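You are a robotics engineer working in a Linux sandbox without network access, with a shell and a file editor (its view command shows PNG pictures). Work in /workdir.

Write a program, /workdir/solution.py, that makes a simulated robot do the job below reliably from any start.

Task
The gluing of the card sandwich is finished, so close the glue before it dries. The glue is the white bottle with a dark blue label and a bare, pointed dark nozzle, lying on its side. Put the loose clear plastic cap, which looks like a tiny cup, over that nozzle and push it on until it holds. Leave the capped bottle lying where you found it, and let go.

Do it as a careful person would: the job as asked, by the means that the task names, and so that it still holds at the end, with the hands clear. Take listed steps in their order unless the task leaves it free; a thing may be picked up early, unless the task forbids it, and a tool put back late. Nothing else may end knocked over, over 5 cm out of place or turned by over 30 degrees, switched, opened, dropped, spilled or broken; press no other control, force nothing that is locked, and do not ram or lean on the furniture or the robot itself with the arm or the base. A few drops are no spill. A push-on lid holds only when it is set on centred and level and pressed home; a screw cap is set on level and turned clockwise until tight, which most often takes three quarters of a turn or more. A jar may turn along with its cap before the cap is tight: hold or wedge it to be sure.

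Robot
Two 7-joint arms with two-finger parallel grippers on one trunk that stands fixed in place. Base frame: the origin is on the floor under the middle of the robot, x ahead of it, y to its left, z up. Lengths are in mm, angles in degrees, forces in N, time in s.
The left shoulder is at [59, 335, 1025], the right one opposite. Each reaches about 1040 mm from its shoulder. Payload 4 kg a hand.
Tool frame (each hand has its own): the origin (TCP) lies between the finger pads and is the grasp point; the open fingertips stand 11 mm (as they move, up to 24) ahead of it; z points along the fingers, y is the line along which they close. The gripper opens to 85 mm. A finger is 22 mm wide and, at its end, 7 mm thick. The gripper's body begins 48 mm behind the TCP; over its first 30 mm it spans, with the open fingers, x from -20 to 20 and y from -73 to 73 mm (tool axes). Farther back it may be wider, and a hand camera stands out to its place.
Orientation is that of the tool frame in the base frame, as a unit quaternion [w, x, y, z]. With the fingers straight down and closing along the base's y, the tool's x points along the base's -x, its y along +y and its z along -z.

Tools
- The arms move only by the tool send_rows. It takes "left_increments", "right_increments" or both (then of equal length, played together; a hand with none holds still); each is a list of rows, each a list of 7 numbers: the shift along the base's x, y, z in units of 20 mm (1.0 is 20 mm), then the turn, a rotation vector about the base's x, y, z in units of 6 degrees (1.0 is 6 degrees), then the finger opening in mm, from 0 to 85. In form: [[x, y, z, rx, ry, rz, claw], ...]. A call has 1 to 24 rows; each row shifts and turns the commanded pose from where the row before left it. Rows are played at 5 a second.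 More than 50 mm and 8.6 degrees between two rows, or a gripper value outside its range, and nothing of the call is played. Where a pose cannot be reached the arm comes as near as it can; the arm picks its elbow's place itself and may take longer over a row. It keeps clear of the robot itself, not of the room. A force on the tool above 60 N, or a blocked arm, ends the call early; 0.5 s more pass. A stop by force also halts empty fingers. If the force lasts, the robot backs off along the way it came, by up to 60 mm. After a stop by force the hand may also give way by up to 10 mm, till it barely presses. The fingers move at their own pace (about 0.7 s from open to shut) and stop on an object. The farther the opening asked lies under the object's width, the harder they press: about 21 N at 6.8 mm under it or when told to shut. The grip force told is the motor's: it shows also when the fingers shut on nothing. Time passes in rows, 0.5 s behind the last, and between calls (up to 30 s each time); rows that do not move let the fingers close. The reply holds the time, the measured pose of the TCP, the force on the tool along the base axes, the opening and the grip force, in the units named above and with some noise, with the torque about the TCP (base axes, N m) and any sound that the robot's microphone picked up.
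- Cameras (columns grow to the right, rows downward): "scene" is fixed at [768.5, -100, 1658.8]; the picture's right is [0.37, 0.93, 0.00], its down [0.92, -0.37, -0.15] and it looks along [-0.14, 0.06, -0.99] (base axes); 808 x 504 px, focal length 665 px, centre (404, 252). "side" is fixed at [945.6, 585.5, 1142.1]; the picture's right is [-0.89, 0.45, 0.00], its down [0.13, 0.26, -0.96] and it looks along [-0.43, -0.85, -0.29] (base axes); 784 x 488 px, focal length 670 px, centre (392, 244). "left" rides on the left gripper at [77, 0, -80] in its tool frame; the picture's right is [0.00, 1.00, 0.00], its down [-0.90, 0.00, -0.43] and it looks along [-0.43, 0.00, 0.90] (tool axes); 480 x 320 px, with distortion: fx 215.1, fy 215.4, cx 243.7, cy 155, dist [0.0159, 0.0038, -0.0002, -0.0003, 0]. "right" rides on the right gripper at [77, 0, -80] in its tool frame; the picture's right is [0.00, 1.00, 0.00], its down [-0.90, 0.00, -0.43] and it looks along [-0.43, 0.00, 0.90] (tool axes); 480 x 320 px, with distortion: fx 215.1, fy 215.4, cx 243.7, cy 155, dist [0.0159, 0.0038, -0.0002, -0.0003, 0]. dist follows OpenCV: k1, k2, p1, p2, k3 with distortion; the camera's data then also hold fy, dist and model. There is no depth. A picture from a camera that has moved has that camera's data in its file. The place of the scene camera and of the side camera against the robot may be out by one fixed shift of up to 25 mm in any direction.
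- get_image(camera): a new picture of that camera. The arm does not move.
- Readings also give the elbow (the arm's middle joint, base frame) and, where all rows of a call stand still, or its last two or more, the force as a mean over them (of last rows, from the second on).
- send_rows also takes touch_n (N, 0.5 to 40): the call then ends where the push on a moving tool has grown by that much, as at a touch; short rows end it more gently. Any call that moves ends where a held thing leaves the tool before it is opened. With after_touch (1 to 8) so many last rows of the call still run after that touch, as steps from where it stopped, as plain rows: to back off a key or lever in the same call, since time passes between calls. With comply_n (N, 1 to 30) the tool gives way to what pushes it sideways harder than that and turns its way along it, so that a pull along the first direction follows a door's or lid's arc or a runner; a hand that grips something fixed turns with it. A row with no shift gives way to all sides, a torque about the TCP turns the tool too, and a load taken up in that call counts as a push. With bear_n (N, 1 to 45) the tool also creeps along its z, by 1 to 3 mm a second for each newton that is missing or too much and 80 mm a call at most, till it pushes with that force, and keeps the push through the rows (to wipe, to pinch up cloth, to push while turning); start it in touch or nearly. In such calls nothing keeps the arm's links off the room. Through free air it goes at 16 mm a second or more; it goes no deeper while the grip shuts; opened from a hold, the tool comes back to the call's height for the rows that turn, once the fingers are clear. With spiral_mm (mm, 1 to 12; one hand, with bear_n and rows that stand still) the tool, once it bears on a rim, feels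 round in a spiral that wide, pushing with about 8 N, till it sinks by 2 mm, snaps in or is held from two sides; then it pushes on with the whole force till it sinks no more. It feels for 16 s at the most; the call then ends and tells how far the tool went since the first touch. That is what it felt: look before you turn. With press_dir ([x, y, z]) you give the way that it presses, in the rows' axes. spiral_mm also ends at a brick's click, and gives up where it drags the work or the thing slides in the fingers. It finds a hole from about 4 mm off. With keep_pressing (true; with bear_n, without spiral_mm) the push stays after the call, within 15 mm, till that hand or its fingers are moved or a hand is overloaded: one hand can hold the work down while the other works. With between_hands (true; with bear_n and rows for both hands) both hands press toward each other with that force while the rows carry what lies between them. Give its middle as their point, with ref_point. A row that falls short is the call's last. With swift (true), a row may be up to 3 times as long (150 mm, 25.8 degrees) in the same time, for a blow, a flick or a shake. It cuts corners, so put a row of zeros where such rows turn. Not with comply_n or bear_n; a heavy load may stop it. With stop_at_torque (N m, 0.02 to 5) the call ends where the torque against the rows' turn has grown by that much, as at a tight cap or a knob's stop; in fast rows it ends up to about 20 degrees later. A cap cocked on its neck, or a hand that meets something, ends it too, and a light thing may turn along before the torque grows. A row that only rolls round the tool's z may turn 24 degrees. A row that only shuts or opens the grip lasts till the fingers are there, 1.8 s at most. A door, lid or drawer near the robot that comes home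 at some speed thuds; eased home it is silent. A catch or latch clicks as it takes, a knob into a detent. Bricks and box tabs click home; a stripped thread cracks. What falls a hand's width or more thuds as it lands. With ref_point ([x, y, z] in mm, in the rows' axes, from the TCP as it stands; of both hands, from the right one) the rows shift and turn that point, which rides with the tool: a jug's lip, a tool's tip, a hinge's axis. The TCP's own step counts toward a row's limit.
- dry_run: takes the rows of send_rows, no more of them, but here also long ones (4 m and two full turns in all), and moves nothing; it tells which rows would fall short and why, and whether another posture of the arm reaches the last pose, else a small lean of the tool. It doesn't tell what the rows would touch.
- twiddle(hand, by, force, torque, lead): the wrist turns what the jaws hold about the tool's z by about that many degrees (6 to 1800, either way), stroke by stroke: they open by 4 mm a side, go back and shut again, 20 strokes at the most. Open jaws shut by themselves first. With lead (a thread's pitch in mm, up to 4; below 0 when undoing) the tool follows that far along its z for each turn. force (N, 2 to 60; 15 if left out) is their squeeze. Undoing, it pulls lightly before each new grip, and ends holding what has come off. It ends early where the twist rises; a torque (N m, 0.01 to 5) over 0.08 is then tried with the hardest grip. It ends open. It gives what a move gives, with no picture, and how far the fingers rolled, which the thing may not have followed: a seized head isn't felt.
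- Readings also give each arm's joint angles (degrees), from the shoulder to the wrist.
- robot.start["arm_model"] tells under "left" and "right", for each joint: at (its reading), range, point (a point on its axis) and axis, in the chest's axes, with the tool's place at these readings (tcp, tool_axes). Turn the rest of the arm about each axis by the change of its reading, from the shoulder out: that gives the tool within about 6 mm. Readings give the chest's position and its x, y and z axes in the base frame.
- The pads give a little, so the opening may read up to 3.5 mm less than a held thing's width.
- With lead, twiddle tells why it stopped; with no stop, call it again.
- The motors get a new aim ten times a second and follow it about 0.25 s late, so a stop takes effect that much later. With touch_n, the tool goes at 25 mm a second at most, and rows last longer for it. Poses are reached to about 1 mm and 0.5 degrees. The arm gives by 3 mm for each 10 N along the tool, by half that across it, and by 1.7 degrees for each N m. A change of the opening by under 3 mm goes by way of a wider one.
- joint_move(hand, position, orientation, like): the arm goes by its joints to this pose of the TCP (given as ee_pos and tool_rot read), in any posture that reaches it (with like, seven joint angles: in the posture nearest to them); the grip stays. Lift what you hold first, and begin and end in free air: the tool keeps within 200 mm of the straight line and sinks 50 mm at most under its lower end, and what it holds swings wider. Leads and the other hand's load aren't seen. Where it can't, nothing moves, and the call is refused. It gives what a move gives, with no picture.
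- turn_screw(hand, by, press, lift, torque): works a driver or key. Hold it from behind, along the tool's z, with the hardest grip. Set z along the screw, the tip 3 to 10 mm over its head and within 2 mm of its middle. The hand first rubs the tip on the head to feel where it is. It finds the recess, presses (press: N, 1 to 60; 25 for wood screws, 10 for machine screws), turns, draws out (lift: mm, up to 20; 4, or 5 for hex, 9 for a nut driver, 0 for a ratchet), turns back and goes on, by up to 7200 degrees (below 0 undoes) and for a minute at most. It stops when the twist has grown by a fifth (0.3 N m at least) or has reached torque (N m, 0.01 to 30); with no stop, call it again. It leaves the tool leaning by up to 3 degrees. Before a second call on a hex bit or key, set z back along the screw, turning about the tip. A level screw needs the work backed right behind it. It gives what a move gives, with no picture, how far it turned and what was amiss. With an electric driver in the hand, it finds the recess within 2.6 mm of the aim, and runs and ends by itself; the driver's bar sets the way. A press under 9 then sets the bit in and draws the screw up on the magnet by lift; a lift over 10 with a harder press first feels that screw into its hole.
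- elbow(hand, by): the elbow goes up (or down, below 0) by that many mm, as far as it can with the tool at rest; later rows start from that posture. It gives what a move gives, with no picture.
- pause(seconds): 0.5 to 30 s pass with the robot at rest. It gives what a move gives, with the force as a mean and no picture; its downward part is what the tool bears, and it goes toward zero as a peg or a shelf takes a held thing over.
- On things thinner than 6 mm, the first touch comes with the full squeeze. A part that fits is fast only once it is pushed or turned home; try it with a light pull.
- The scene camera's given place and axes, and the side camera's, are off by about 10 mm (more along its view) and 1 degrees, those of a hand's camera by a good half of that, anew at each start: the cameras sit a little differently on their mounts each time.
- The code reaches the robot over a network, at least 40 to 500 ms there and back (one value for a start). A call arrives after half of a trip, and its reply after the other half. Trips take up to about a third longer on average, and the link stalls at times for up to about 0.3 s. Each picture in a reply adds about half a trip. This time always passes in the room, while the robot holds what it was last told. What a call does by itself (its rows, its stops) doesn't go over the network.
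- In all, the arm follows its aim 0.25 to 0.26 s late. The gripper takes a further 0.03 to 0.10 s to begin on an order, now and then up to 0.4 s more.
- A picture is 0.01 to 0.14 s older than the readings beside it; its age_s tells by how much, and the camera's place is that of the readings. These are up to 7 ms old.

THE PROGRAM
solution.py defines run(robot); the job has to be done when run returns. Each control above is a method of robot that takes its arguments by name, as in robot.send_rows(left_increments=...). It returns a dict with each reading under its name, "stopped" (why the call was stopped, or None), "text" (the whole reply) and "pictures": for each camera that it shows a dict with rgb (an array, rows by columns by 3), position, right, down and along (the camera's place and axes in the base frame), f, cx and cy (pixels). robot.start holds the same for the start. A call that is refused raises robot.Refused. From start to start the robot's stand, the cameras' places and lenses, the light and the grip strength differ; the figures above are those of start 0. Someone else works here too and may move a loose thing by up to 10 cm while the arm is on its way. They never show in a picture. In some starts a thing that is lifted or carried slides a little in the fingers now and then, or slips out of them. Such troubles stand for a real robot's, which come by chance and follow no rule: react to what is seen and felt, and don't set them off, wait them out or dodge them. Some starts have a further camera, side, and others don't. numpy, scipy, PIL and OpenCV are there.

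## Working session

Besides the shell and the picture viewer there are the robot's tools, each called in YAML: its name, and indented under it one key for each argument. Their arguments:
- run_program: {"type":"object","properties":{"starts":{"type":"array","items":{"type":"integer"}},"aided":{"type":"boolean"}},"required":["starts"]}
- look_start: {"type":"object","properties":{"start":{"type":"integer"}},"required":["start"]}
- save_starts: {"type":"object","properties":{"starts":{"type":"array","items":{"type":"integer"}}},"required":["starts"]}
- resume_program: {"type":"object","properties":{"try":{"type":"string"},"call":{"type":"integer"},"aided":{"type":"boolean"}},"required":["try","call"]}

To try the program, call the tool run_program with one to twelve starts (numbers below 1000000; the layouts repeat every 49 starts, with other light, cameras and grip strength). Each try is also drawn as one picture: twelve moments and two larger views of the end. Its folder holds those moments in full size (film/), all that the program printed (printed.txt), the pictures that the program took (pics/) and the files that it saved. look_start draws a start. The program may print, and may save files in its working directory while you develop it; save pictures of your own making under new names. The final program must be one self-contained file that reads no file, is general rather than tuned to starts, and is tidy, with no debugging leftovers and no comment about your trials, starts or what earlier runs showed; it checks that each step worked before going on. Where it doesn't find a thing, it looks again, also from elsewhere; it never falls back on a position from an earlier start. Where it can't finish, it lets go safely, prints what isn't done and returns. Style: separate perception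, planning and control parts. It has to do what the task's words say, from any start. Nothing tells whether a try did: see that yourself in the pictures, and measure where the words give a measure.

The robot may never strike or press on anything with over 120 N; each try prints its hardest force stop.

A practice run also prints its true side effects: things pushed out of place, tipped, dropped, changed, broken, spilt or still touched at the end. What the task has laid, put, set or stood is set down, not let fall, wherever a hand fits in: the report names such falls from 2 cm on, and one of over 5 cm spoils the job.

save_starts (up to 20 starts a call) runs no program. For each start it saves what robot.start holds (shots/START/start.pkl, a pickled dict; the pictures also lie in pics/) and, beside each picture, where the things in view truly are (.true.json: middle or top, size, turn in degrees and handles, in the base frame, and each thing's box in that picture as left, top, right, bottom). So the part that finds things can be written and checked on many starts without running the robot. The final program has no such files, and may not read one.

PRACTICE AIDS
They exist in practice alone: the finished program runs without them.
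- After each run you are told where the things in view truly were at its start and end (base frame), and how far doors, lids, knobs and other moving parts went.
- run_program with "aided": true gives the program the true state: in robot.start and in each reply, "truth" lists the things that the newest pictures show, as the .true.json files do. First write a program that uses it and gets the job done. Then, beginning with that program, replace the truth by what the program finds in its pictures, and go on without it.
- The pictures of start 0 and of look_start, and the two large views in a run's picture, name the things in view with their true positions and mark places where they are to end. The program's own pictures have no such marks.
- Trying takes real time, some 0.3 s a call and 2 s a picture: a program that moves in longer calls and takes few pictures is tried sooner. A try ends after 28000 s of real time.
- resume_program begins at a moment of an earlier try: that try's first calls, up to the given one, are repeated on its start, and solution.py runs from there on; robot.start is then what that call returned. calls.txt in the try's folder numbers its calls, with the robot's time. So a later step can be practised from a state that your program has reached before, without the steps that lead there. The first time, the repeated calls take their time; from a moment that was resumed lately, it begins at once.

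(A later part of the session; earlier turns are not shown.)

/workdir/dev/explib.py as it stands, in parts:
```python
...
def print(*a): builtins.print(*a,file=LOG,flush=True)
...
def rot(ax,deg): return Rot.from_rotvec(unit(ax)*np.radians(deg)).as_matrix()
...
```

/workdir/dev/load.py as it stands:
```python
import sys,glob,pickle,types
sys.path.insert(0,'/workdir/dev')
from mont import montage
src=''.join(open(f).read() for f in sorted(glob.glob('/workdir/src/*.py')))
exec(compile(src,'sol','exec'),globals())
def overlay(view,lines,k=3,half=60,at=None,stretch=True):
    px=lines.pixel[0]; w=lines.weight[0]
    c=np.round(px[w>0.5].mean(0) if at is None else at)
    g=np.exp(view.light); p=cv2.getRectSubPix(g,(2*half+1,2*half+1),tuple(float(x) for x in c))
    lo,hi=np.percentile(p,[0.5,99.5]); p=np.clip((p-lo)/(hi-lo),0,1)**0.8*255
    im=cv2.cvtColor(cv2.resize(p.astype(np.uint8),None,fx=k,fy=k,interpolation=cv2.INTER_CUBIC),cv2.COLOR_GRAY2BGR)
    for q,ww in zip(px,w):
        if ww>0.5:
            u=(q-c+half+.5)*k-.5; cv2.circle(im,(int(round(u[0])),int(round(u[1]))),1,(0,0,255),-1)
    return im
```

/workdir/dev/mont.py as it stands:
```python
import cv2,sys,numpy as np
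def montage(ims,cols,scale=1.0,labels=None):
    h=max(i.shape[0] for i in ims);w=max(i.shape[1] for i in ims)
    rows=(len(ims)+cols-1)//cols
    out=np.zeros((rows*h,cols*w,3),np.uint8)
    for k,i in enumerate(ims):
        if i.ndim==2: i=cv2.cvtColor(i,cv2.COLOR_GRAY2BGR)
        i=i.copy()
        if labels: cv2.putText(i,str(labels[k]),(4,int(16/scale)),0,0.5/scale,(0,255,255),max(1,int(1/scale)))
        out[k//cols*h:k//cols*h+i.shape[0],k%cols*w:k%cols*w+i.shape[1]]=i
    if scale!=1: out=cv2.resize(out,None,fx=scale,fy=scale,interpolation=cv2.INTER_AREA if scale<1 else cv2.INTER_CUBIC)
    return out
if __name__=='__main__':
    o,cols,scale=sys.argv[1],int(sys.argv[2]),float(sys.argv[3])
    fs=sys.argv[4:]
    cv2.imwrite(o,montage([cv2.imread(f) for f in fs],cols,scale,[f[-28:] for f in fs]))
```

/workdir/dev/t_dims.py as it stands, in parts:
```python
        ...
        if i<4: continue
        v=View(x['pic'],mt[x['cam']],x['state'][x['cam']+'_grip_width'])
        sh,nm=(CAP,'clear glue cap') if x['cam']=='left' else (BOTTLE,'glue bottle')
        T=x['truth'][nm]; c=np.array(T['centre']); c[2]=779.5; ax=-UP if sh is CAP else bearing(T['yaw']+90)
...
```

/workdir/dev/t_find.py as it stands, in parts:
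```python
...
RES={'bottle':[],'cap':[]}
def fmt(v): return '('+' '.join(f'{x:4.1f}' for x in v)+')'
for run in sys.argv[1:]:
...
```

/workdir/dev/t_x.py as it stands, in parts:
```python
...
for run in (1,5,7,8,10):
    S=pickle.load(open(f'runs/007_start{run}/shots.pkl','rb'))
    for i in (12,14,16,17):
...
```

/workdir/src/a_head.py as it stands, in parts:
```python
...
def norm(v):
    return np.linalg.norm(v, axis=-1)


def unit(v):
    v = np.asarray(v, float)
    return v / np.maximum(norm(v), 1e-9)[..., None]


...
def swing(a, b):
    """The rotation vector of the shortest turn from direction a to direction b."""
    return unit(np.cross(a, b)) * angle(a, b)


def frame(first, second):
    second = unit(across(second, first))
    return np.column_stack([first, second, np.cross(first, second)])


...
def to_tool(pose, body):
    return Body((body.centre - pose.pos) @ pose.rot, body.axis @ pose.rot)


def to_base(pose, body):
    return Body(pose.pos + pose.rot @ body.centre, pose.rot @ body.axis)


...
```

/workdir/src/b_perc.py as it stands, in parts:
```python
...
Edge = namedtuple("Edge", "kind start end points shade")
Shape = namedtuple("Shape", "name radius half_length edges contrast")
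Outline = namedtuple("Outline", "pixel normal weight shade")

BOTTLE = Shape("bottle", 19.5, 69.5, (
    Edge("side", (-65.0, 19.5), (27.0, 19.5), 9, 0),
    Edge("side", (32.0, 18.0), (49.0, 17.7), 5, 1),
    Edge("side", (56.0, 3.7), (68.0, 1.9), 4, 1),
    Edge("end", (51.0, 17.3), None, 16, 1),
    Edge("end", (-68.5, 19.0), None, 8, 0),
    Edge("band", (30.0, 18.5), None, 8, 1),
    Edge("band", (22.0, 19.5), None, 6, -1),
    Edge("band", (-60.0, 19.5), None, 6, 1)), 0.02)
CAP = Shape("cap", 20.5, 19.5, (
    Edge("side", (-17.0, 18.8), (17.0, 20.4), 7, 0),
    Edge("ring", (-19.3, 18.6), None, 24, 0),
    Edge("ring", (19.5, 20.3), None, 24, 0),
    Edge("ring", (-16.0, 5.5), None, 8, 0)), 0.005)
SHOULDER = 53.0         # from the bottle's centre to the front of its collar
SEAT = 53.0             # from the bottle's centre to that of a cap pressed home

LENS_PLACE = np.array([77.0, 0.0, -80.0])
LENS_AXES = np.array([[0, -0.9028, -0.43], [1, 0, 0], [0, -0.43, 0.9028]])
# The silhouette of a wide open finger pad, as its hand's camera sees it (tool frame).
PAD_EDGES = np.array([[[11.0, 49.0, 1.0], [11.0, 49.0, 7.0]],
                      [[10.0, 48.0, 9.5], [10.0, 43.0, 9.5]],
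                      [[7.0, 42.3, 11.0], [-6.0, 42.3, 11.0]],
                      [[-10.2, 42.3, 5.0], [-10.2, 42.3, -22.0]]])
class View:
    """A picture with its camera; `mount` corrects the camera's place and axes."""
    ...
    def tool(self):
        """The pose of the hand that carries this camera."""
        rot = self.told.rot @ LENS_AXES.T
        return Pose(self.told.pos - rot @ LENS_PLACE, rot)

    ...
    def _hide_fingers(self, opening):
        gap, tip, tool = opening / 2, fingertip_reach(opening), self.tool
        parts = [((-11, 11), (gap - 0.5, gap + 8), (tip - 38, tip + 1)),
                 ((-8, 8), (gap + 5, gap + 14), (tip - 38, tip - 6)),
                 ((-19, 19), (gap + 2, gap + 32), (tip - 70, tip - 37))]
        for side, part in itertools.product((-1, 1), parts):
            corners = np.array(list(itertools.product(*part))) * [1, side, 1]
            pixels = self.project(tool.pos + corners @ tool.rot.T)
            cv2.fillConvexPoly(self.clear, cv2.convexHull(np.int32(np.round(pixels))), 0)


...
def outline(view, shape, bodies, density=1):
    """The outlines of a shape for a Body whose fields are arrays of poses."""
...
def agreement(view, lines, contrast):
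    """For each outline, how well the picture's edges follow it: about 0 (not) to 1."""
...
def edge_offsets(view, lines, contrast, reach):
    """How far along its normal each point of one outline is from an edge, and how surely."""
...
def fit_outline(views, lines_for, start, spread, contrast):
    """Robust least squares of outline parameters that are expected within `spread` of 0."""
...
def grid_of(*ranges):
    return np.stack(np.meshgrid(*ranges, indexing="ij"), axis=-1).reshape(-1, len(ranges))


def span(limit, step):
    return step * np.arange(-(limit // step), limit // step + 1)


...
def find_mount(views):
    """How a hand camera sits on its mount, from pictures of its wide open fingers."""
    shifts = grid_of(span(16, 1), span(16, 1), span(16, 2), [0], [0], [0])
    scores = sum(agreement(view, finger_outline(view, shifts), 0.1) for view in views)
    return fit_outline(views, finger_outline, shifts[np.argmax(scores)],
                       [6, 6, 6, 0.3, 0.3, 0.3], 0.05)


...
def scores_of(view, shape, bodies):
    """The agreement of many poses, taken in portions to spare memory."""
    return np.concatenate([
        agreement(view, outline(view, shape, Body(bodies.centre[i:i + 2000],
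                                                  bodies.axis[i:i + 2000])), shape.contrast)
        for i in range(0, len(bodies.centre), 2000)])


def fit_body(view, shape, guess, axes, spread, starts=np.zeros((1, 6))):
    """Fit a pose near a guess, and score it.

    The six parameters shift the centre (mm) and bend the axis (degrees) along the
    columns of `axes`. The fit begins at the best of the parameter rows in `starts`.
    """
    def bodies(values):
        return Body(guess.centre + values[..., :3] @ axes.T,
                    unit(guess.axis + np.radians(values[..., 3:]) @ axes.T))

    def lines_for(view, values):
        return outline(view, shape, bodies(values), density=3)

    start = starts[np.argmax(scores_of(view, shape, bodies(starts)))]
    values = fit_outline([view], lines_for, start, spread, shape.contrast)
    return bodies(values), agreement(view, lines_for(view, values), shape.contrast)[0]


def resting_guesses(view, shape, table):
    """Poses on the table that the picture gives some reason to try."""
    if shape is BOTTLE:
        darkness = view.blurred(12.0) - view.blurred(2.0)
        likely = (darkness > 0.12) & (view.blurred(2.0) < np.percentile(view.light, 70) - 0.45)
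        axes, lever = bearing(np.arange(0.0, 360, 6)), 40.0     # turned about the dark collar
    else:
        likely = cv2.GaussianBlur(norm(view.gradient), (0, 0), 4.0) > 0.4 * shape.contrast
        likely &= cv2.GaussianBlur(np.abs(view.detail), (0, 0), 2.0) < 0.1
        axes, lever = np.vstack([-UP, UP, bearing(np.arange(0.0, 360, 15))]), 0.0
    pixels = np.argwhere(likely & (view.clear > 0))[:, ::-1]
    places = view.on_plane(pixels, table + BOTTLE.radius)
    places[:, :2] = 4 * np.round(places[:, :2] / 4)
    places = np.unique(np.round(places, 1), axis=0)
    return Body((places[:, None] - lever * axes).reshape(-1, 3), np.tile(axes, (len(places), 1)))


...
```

View /workdir/v/m.png

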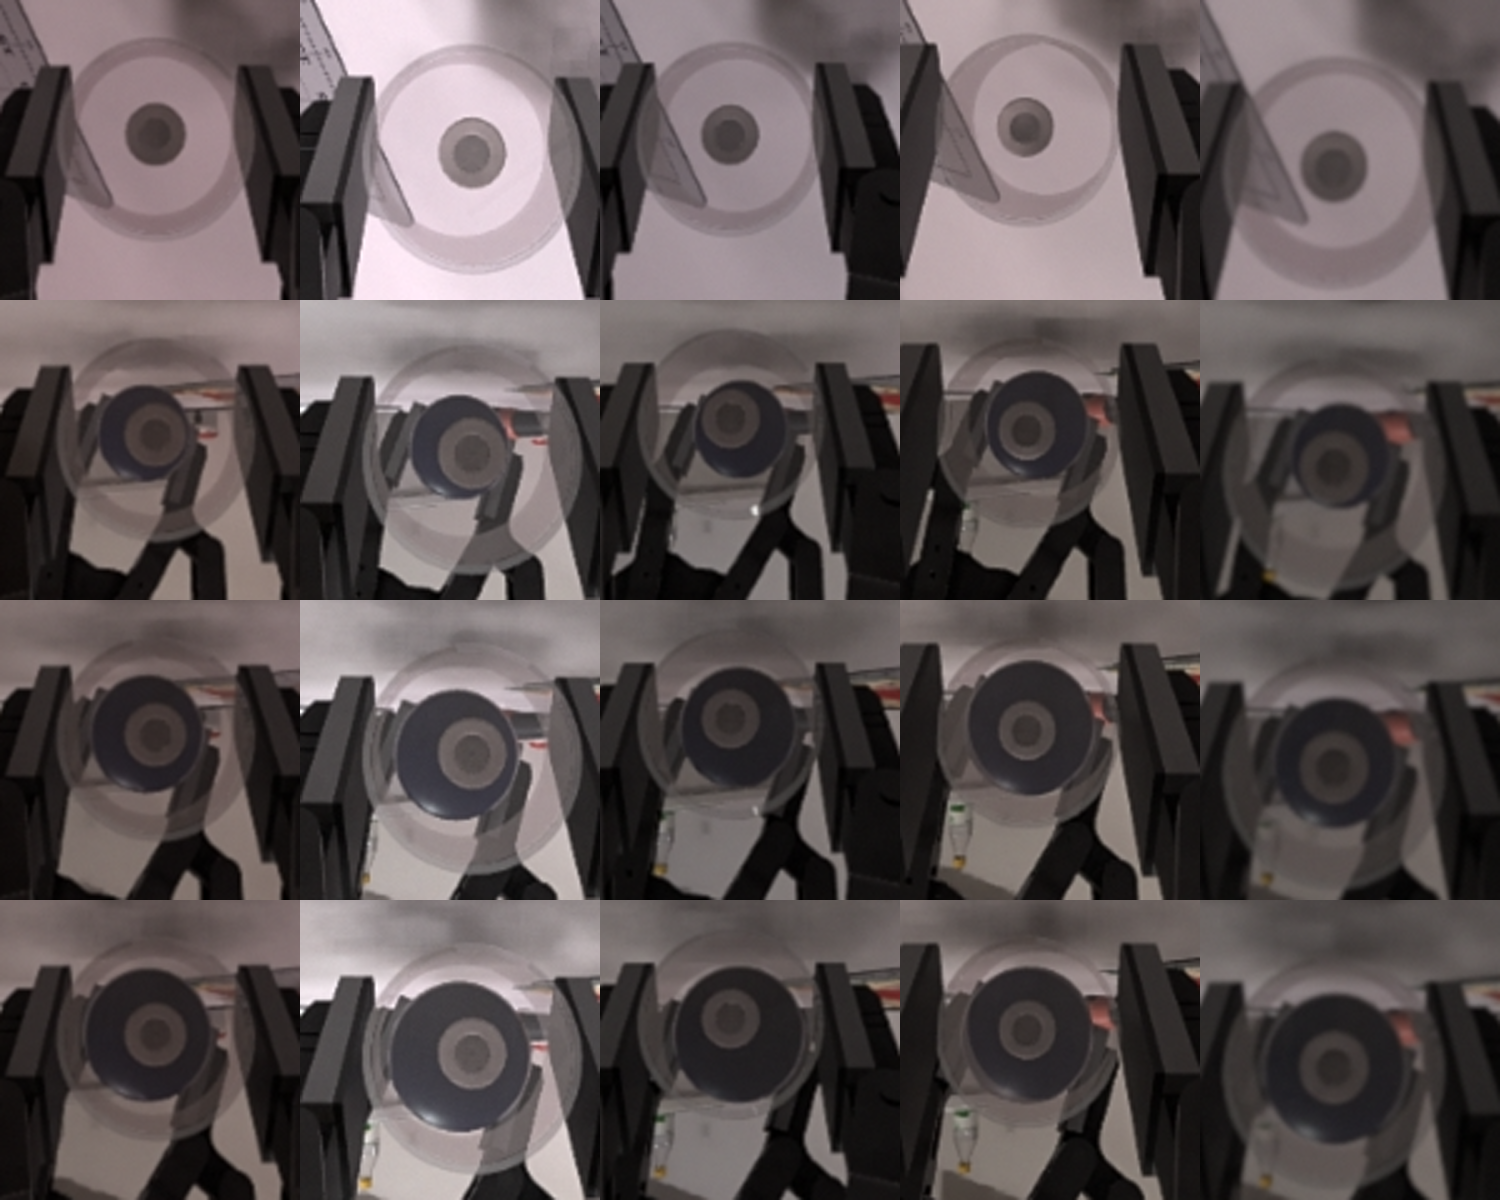

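```bash
cd /workdir && python - <<'EOF'
import re
s=open('src/b_perc.py').read()
a=s.index('BOTTLE = Shape'); b=s.index('LENS_PLACE =')
s=s[:a]+'''BOTTLE = Shape("bottle", 19.5, 69.5, (
    Edge("side", (-65.0, 18.8), (27.0, 18.8), 9, 0),
    Edge("side", (32.0, 17.9), (49.0, 17.5), 5, 1),
    Edge("side", (56.0, 3.5), (68.0, 1.7), 4, 1),
    Edge("end", (50.4, 16.9), None, 16, 1),
    Edge("end", (-68.5, 18.6), None, 8, 0),
    Edge("band", (30.2, 18.5), None, 8, 1),
    Edge("band", (22.7, 19.3), None, 6, -1),
    Edge("band", (-59.2, 19.3), None, 6, 1)), 0.02)
CAP = Shape("cap", 20.5, 19.5, (
    Edge("side", (-17.0, 18.8), (17.0, 20.4), 7, 0),
    Edge("ring", (-19.0, 18.3), None, 24, 0),
    Edge("ring", (19.5, 20.1), None, 24, 0),
    Edge("ring", (-17.5, 5.4), None, 14, 0)), 0.005)
# What the hand camera sees when it looks through the cap that it holds.
CAP_TOP = CAP._replace(edges=(Edge("ring", (-18.5, 18.6), None, 24, 1),
                              Edge("ring", (-18.0, 5.5), None, 24, 0)))
CAP_INSIDE = CAP._replace(edges=CAP_TOP.edges + (Edge("ring", (19.5, 19.5), None, 40, -1),))
COLLAR = BOTTLE._replace(edges=(Edge("ring", (50.0, 17.4), None, 32, 1),))
SHOULDER = 53.0         # from the bottle's centre to the front of its collar
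SEAT = 53.0             # from the bottle's centre to that of a cap pressed home

'''+s[b:]
s=s.replace('''                 ((-19, 19), (gap + 2, gap + 32), (tip - 70, tip - 37))]''','''                 ((-19, 19), (gap + 2, gap + 32), (tip - 70, tip - 37)),
                 ((-20, 20), (0, 22), (-60, -47))]''')
a=s.index('def fit_body'); b=s.index('def resting_guesses')
s=s[:a]+'''def fit_body(view, shape, guess, axes, spread, starts, pivot=0.0):
    """Fit a pose near a guess, and score it.

    The six parameters shift the point `pivot` of the axis (mm) and bend the axis
    (degrees) along the columns of `axes`. The fit begins at the best row of `starts`.
    """
    def bodies(values):
        axis = unit(guess.axis + np.radians(values[..., 3:]) @ axes.T)
        return Body(guess.centre + values[..., :3] @ axes.T + pivot * (guess.axis - axis), axis)

    def lines_for(view, values):
        return outline(view, shape, bodies(values), density=3)

    start = starts[np.argmax(scores_of(view, shape, bodies(starts)))]
    values = fit_outline([view], lines_for, start, spread, shape.contrast)
    return bodies(values), agreement(view, lines_for(view, values), shape.contrast)[0]


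'''+s[b:]
s+='''

def find_held_cap(view, guess):
    """The cap between this camera's fingers, where it may have slid or swivelled."""
    axes = frame(guess.axis, view.tool.rot[:, 1])
    shifts = grid_of(span(28, 4), span(4, 0.8), span(20, 0.8), [0], [0], [0])
    top, _ = fit_body(view, CAP_TOP, guess, axes, [20, 5, 20, 0.01, 0.01, 0.01], shifts)
    bends = grid_of([0], [0], [0], [0], span(7, 1), span(25, 1))
    return fit_body(view, CAP_INSIDE, top, axes, [5, 2, 2, 0.01, 3, 15], bends, -CAP.half_length)


def find_held_bottle(view, guess):
    """The bottle between this camera's fingers, where it may have slid or swivelled."""
    starts = grid_of(span(30, 1.5), span(2, 1), span(8, 4), [0], [0], span(20, 4))
    return fit_body(view, BOTTLE, guess, frame(guess.axis, view.tool.rot[:, 1]),
                    [20, 2, 2, 0.01, 1, 5], starts, (view.tool.pos - guess.centre) @ guess.axis)


def find_collar(view, guess):
    """The bottle seen from the front; its axis is taken as known."""
    starts = grid_of(span(16, 4), span(14, 1), span(14, 1), [0], [0], [0])
    return fit_body(view, COLLAR, guess, frame(guess.axis, UP), [3, 9, 9, 0.01, 0.01, 0.01], starts)
'''
open('src/b_perc.py','w').write(s)
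EOF
cat > dev/t_held.py <<'EOF'
from load import *
import time
np.set_printoptions(precision=1,suppress=True,linewidth=170)
def fmt(v): return '('+' '.join(f'{x:4.1f}' for x in v)+')'
ims=[];RES=[]
for run in (1,5,7,8,10):
    S=pickle.load(open(f'runs/007_start{run}/shots.pkl','rb'))
    mt={h:find_mount([View(x['pic']) for x in S if x['cam']==h][:4]) for h in('left','right')}
    a=np.array([-np.sin(np.radians(40)),0,np.cos(np.radians(40))]); hold=Body(np.array([0,0,8.])+2*a,a)
    n=np.array([-np.cos(np.radians(15)),0,-np.sin(np.radians(15))]); hb=Body(np.array([0,0,14.])+17*n,n)
    for i in (12,13,15,14,16,17,19):
        x=S[i]; v=View(x['pic'],mt[x['cam']],x['state'][x['cam']+'_grip_width'])
        TB=x['truth']['glue bottle'];TC=x['truth']['clear glue cap']
        t=time.time()
        if x['cam']=='right':
            b,sc=find_held_bottle(v,to_base(v.tool,hb)); h=to_tool(v.tool,b)
            print(run,i,f'bottle {sc:.2f}',fmt(h.centre-hb.centre),fmt(swing(hb.axis,h.axis)),'truth',fmt(b.centre-TB['centre']),TB.get('yaw'),TB.get('tilt'),f'{np.degrees(np.arctan2(b.axis[1],b.axis[0])):.1f} {np.degrees(np.arcsin(b.axis[2])):.1f} {time.time()-t:.1f}s')
            continue
        c,sc=find_held_cap(v,to_base(v.tool,hold)); h=to_tool(v.tool,c)
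        ax=frame(c.axis,v.tool.rot[:,1])
        s=f'{run} {i} cap {sc:.2f} '+fmt((h.centre+19.5*h.axis-hold.centre-19.5*a)@frame(a,np.array([0,1.,0])))+fmt(swing(hold.axis,h.axis))+' truth'+fmt((c.centre-TC['centre'])@ax)
        L=outline(v,CAP_INSIDE,c,1); 
        if i==12: RES.append(edge_offsets(v,L,0.005,3))
        if i>12:
            k,sk=find_collar(v,b); L2=outline(v,COLLAR,k,1); L=Outline(*(np.concatenate(f,axis=1) for f in zip(L,L2)))
            s+=f' collar {sk:.2f} '+fmt((k.centre-b.centre)@ax)+' e'+fmt((k.centre+53*k.axis-c.centre-19.5*c.axis)@frame(-k.axis,v.tool.rot[:,1]))+f" truegap {norm(np.subtract(TB['centre'],TC['centre']))-72.5:.1f}"
        print(s,f'{time.time()-t:.1f}s')
        ims.append(overlay(v,L,k=3,half=52))
ims=[ims[r*4+c] for c in range(4) for r in range(5)]
cv2.imwrite('v/m.png',montage(ims,5))
for o,w in RES: print([round(float(np.median(o[s][w[s]>.3])),2) for s in(slice(0,24),slice(24,48),slice(48,None))])
EOF
python dev/t_held.py
```

```text
1 12 cap 0.82 ( 0.0 -0.0 -1.0)(-0.2 -0.1 -0.2) truth( 1.1  0.1  0.0) 0.1s
1 13 bottle 0.35 ( 0.9  0.1  0.6) (-0.2 -0.7  0.7) truth ( 0.2 -1.2  0.5) 41.0 90 130.0 0.9 0.3s
1 15 bottle 0.35 ( 0.9 -0.0  0.4) (-0.2 -0.9  0.8) truth ( 0.2 -1.0  0.7) 41.0 90 129.9 1.0 0.3s
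1 14 cap 0.58 ( 0.6  0.3 -0.9)(-0.8 -0.1 -0.7) truth( 1.0  0.6 -0.7) collar 0.68 (-2.1 -0.1 -2.1) e(66.7 -2.7  1.4) truegap 68.9 0.2s
1 16 cap 0.60 ( 0.1  1.3 -0.6)(-1.8 -0.8 -1.5) truth( 0.6  0.4 -0.5) collar 0.73 (-1.1 -0.2 -2.1) e(29.1 -3.0  0.2) truegap 29.8 0.2s
1 17 cap 0.61 ( 0.9 -1.7 -1.4)( 1.7  0.6  1.5) truth( 1.2 -1.0 -0.8) collar 0.70 (-2.0 -0.3 -2.1) e( 7.7 -0.0  0.7) truegap 10.0 0.2s
1 19 bottle 0.61 (15.2  0.2 10.0) (-0.1 -4.0  0.4) truth ( 0.9 -0.2 -0.2) 44.0 86 131.1 4.2 0.3s
5 12 cap 0.83 (-0.1 -0.1 -1.4)( 0.9 -0.1  0.8) truth( 1.1  0.8 -0.6) 0.1s
5 13 bottle 0.36 ( 0.1 -0.1 -0.3) (-0.0  0.6  0.1) truth ( 1.5 -0.3 -0.2) 40.0 90 129.6 -0.6 0.3s
5 15 bottle 0.36 (-0.1 -0.1 -0.1) ( 0.0  0.4 -0.0) truth ( 1.7 -0.1 -0.0) 40.0 90 129.9 -0.6 0.3s
5 14 cap 0.48 (-4.0 -3.1  1.2)( 4.1 -4.1  3.4) truth(-3.7 -2.1  0.3) collar 0.54 (-3.8 -1.9  1.0) e(67.1  3.7 -1.1) truegap 65.9 0.2s
5 16 cap 0.62 ( 0.0  1.3 -0.8)(-0.8 -1.1 -0.7) truth( 0.4  0.5 -0.6) collar 0.66 (-3.3 -1.7  0.4) e(24.5 -2.4  1.7) truegap 27.0 0.2s
5 17 cap 0.64 ( 0.7 -1.7 -0.9)( 2.7 -0.9  2.3) truth( 0.6 -1.0 -0.1) collar 0.59 (-3.1 -1.8  0.1) e( 2.4  1.1  1.4) truegap 5.0 0.2s
5 19 bottle 0.64 (19.0  0.2 12.2) ( 0.0 -7.4 -0.0) truth ( 0.8  0.4 -0.4) 38.0 83 132.4 6.9 0.3s
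7 12 cap 0.76 ( 2.3  0.2 -0.1)(-0.7  0.2 -0.6) truth( 1.2 -0.4 -0.7) 0.1s
7 13 bottle 0.49 (-3.6 -0.2  1.4) (-0.0 -0.1  0.1) truth (-0.4  0.5  0.1) 40.0 90 130.3 0.2 0.3s
7 15 bottle 0.48 (-3.6 -0.1  1.3) (-0.0 -0.0  0.1) truth (-0.5  0.4  0.2) 40.0 90 130.3 0.1 0.3s
7 14 cap 0.53 ( 1.8  2.7  1.5)(-3.4 -6.8 -2.8) truth( 1.5  0.7 -0.7) collar 0.78 (-0.4 -0.3 -0.3) e(58.6 -3.1 -2.9) truegap 60.9 0.2s
7 16 cap 0.55 ( 0.3  1.9  0.0)(-2.4 -4.6 -2.0) truth(-0.2  0.3 -1.0) collar 0.72 ( 0.4 -0.5 -0.6) e(20.5 -2.0 -1.9) truegap 20.5 0.2s
7 17 cap 0.56 ( 8.2  2.1 -3.9)(-3.3  0.3 -2.8) truth( 7.5 -0.1 -3.0) collar 0.76 ( 0.8 -0.8 -0.5) e(-6.8 -1.6  3.8) truegap 0.5 0.2s
7 19 bottle 0.58 (12.6 -0.0  5.0) (-0.0  1.6  0.1) truth (-0.3  0.1 -0.1) 41.0 92 129.3 -1.9 0.3s
8 12 cap 0.82 (23.7  2.8 -2.8)(-4.1  3.5 -3.5) truth( 2.0  0.1 -0.5) 0.1s
8 13 bottle 0.51 (-0.2 -0.5 -0.8) (-0.0 -0.1  0.2) truth ( 0.8 -1.0  0.2) 40.0 90 130.0 0.4 0.3s
8 15 bottle 0.50 (-0.3 -0.4 -0.6) (-0.0 -0.1  0.0) truth ( 0.7 -1.0  0.1) 40.0 90 130.2 0.3 0.3s
8 14 cap 0.50 (22.4 -4.7  3.8)( 5.0 -5.5  4.2) truth(-2.0 -3.1  1.7) collar 0.69 (-1.7 -0.4 -2.7) e(42.3  4.4 -5.5) truegap 39.7 0.2s
8 16 cap 0.60 (23.5 -0.6 -1.0)( 0.2  1.8  0.2) truth(-0.9 -1.1 -0.3) collar 0.71 ( 0.9  0.1 -2.5) e( 3.7 -0.5 -0.2) truegap 1.5 0.2s
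8 17 cap 0.56 (21.6  3.6  2.2)(-4.6 -3.2 -3.9) truth(-2.4  1.1  1.1) collar 0.52 ( 9.7 -1.9 -3.0) e(-1.0 -5.3 -1.1) truegap -0.7 0.2s
8 19 bottle 0.32 (26.3 -0.5  4.8) (-0.0 -12.6  0.1) truth (-10.2  5.7 12.3) 37.0 82 134.2 11.7 0.3s
10 12 cap 0.81 ( 1.8 -0.1 -0.4)( 0.5 -0.4  0.4) truth( 0.9 -0.7 -1.3) 0.1s
10 13 bottle 0.31 (-0.4  0.9  4.2) (-0.1  2.1  0.3) truth ( 1.1  0.5 -5.0) 40.0 90 129.1 -1.8 0.3s
10 15 bottle 0.30 (-0.6  1.0  4.4) (-0.1  1.9  0.3) truth ( 0.2  0.5 -4.8) 40.0 90 129.2 -1.7 0.3s
10 14 cap 0.59 ( 1.4  0.1 -0.3)( 0.4 -0.7  0.4) truth( 1.5  0.3 -0.6) collar 0.65 ( 0.4 -0.9  5.8) e(63.1  1.0  0.0) truegap 64.5 0.2s
10 16 cap 0.52 (-1.8  3.0  2.1)(-3.1 -4.2 -2.6) truth(-1.1  1.2  0.4) collar 0.62 ( 1.8 -1.4  5.6) e(29.5 -3.4 -1.2) truegap 27.0 0.2s
10 17 cap 0.64 ( 2.2  1.2  0.9)(-1.1 -2.3 -1.0) truth( 2.3  0.8 -0.6) collar 0.61 ( 1.5 -1.2  5.6) e( 4.4 -1.6  1.0) truegap 5.6 0.2s
10 19 bottle 0.66 (15.5  0.1  8.2) ( 0.0  1.0 -0.1) truth (-0.9  0.0  0.5) 39.0 88 129.5 -0.8 0.3s
[0.5, -0.28, -0.11]
[0.27, -0.57, -0.06]
[0.32, -0.35, -0.15]
[0.17, -0.45, 0.07]
[0.48, -0.29, -0.16]
```

View /workdir/v/m.png

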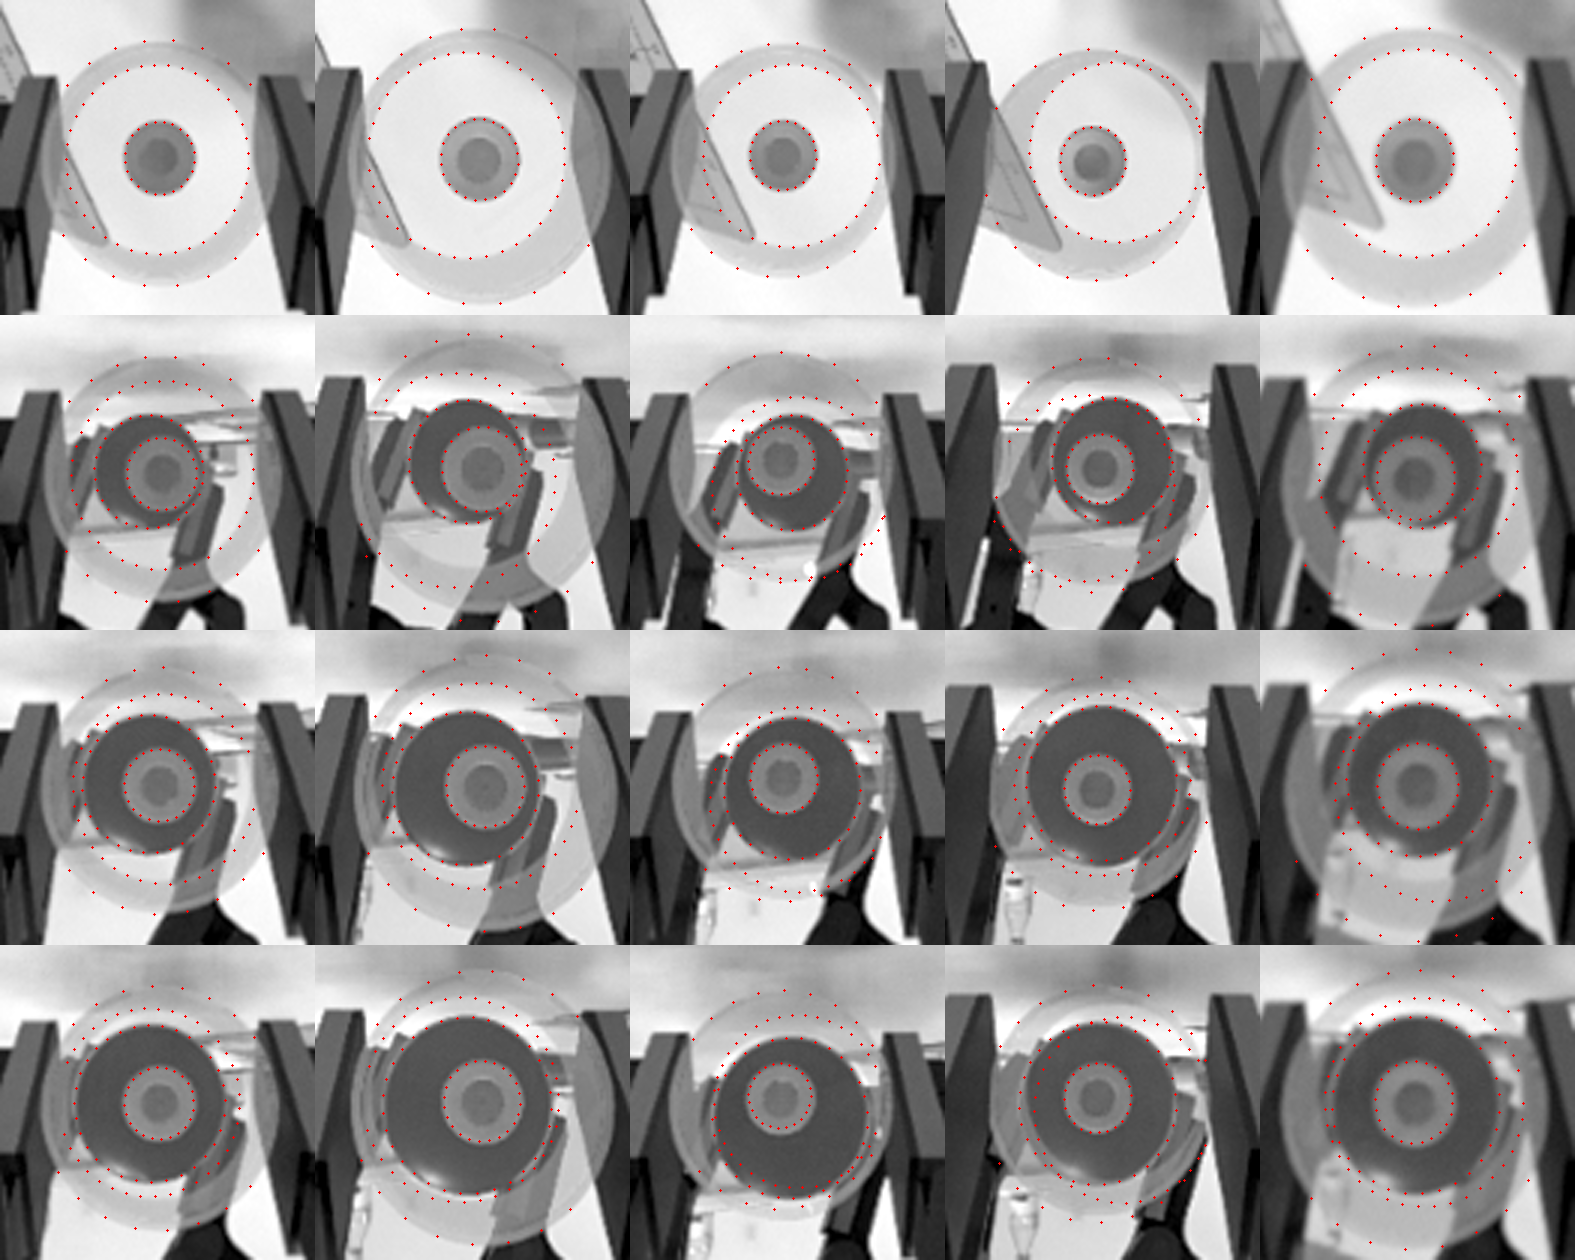

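```bash
cd /workdir && cat > solution.py <<'EOF'
import time
def run(robot):
    def show(tag,**kw):
        t=time.time()
        try: r=robot.dry_run(**kw)
        except robot.Refused as e: print(tag,'refused',e); return
        print(tag,round(time.time()-t,2),{k:v for k,v in r.items() if k not in('truth','pictures')})
    show('ok',left_increments=[[2,0,0,0,0,0,85]]*2)
    show('far',left_increments=[[2,0,0,0,0,0,85],[30,0,0,0,0,0,85],[-30,0,0,0,0,0,85]])
    show('roll',left_increments=[[0,0,0,0,0,-10,85]]*3)
    show('both',left_increments=[[0,-5,0,0,0,0,85]]*2,right_increments=[[0,5,0,0,0,0,85]]*2)
    r=robot.pause(seconds=0.5); print(r['time'])
EOF
python - <<'EOF'
import json,glob
seen={}
for f in glob.glob('/workdir/shots/0/pics/*.true.json')+glob.glob('/workdir/shots/0/*.true.json'):
    d=json.load(open(f))
    for t in (d if isinstance(d,list) else d.get('things',[])): seen[t['name']]=t
import pickle
S=pickle.load(open('/workdir/runs/006_start0/shots.pkl','rb'))
for n,t in S[-1]['truth'].items():
    c=t.get('centre') or t.get('top')
    if c[0]<1150: print(n,c,t.get('size'))
EOF
```

```text
glue bottle [791.0, -213.0, 779.0] [39.0, 39.0, 139.0]
clear glue cap [820.0, 100.0, 779.0] [42.0, 41.0, 39.0]
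printed box card [993.0, -270.0, 762.0] [112.0, 88.0, 0.0]
inner tile bottom flap [1052.0, 9.0, 763.0] None
kraft paper offcut [1044.0, -275.0, 762.0] None
inner tile left flap [1089.0, 43.0, 763.0] None
outer tile bottom flap [1095.0, 135.0, 763.0] None
bread tile [1088.0, 8.0, 762.0] [58.0, 60.0, 2.0]
inner tile right flap [1088.0, -26.0, 765.0] None
dyed paper strip [1146.0, -180.0, 762.0] None
outer tile right flap [1127.0, 97.0, 763.0] None
grey craft mat [1100.0, -50.0, 761.0] [484.0, 333.0, 2.0]
inner tile top flap [1124.0, 8.0, 765.0] None
outer tile left flap [1134.0, 165.0, 763.0] None
pale paper offcut [1032.0, -312.0, 760.0] None
paper triangle [1053.0, -134.0, 762.0] None
wide paper strip [1118.0, -198.0, 762.0] None
red painted card [1127.0, -283.0, 770.0] [152.0, 107.0, 0.0]
dyed paper sheet [1144.0, -327.0, 770.0] None
ceramic drying tile [1010.0, -740.0, 763.0] [150.0, 150.0, 7.0]
```

run_program:
  starts: [0]
  aided: true

```text
start 0: the program ran to its end; ended at 3 s after 5 calls; force stops 0; side effects: none; picture: runs/008_start0/film.png
truly, at the start (base frame, mm): glue bottle middle [791.0, -213.0, 779.0], turned 155.0 degrees; clear glue cap middle [820.0, 100.0, 779.0], turned -90.0 degrees
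truly, at the end (base frame, mm): glue bottle middle [791.0, -213.0, 779.0], turned 155.0 degrees; clear glue cap middle [820.0, 100.0, 779.0], turned -90.0 degrees
ok 0.18 {'stopped': None, 'text': 'every row is in reach', 'every row is in reach': ''}
far 0.27 {'stopped': None, 'text': 'left hand would fall short: row 2, 3 (row 2: joint 4 at its end (1 is at the shoulder); short by 427.0 mm and 0.0 degrees; another posture of the arm reaches the last pose)', 'left hand would fall short': 'row 2, 3 (row 2: joint 4 at its end (1 is at the shoulder); short by 427.0 mm and 0.0 degrees; another posture of the arm reaches the last pose)'}
roll 0.26 {'stopped': None, 'text': 'left hand would fall short: row 2, 3 (row 2: joint 6, 7 at its end (1 is at the shoulder); short by 1.0 mm and 49.0 degrees; another posture of the arm reaches the last pose)', 'left hand would fall short': 'row 2, 3 (row 2: joint 6, 7 at its end (1 is at the shoulder); short by 1.0 mm and 49.0 degrees; another posture of the arm reaches the last pose)'}
both 0.3 {'stopped': None, 'text': 'left hand would fall short: row 2 (row 2: the arm would meet the other arm; short by 26.0 mm and 0.0 degrees; another posture of the arm reaches the last pose)\nright hand would fall short: row 2 (row 2: the arm would meet the other arm; short by 38.0 mm and 0.0 degrees; another posture of the arm reaches the last pose)', 'left hand would fall short': 'row 2 (row 2: the arm would meet the other arm; short by 26.0 mm and 0.0 degrees; another posture of the arm reaches the last pose)', 'right hand would fall short': 'row 2 (row 2: the arm would meet the other arm; short by 38.0 mm and 0.0 degrees; another posture of the arm reaches the last pose)'}
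2.4
```

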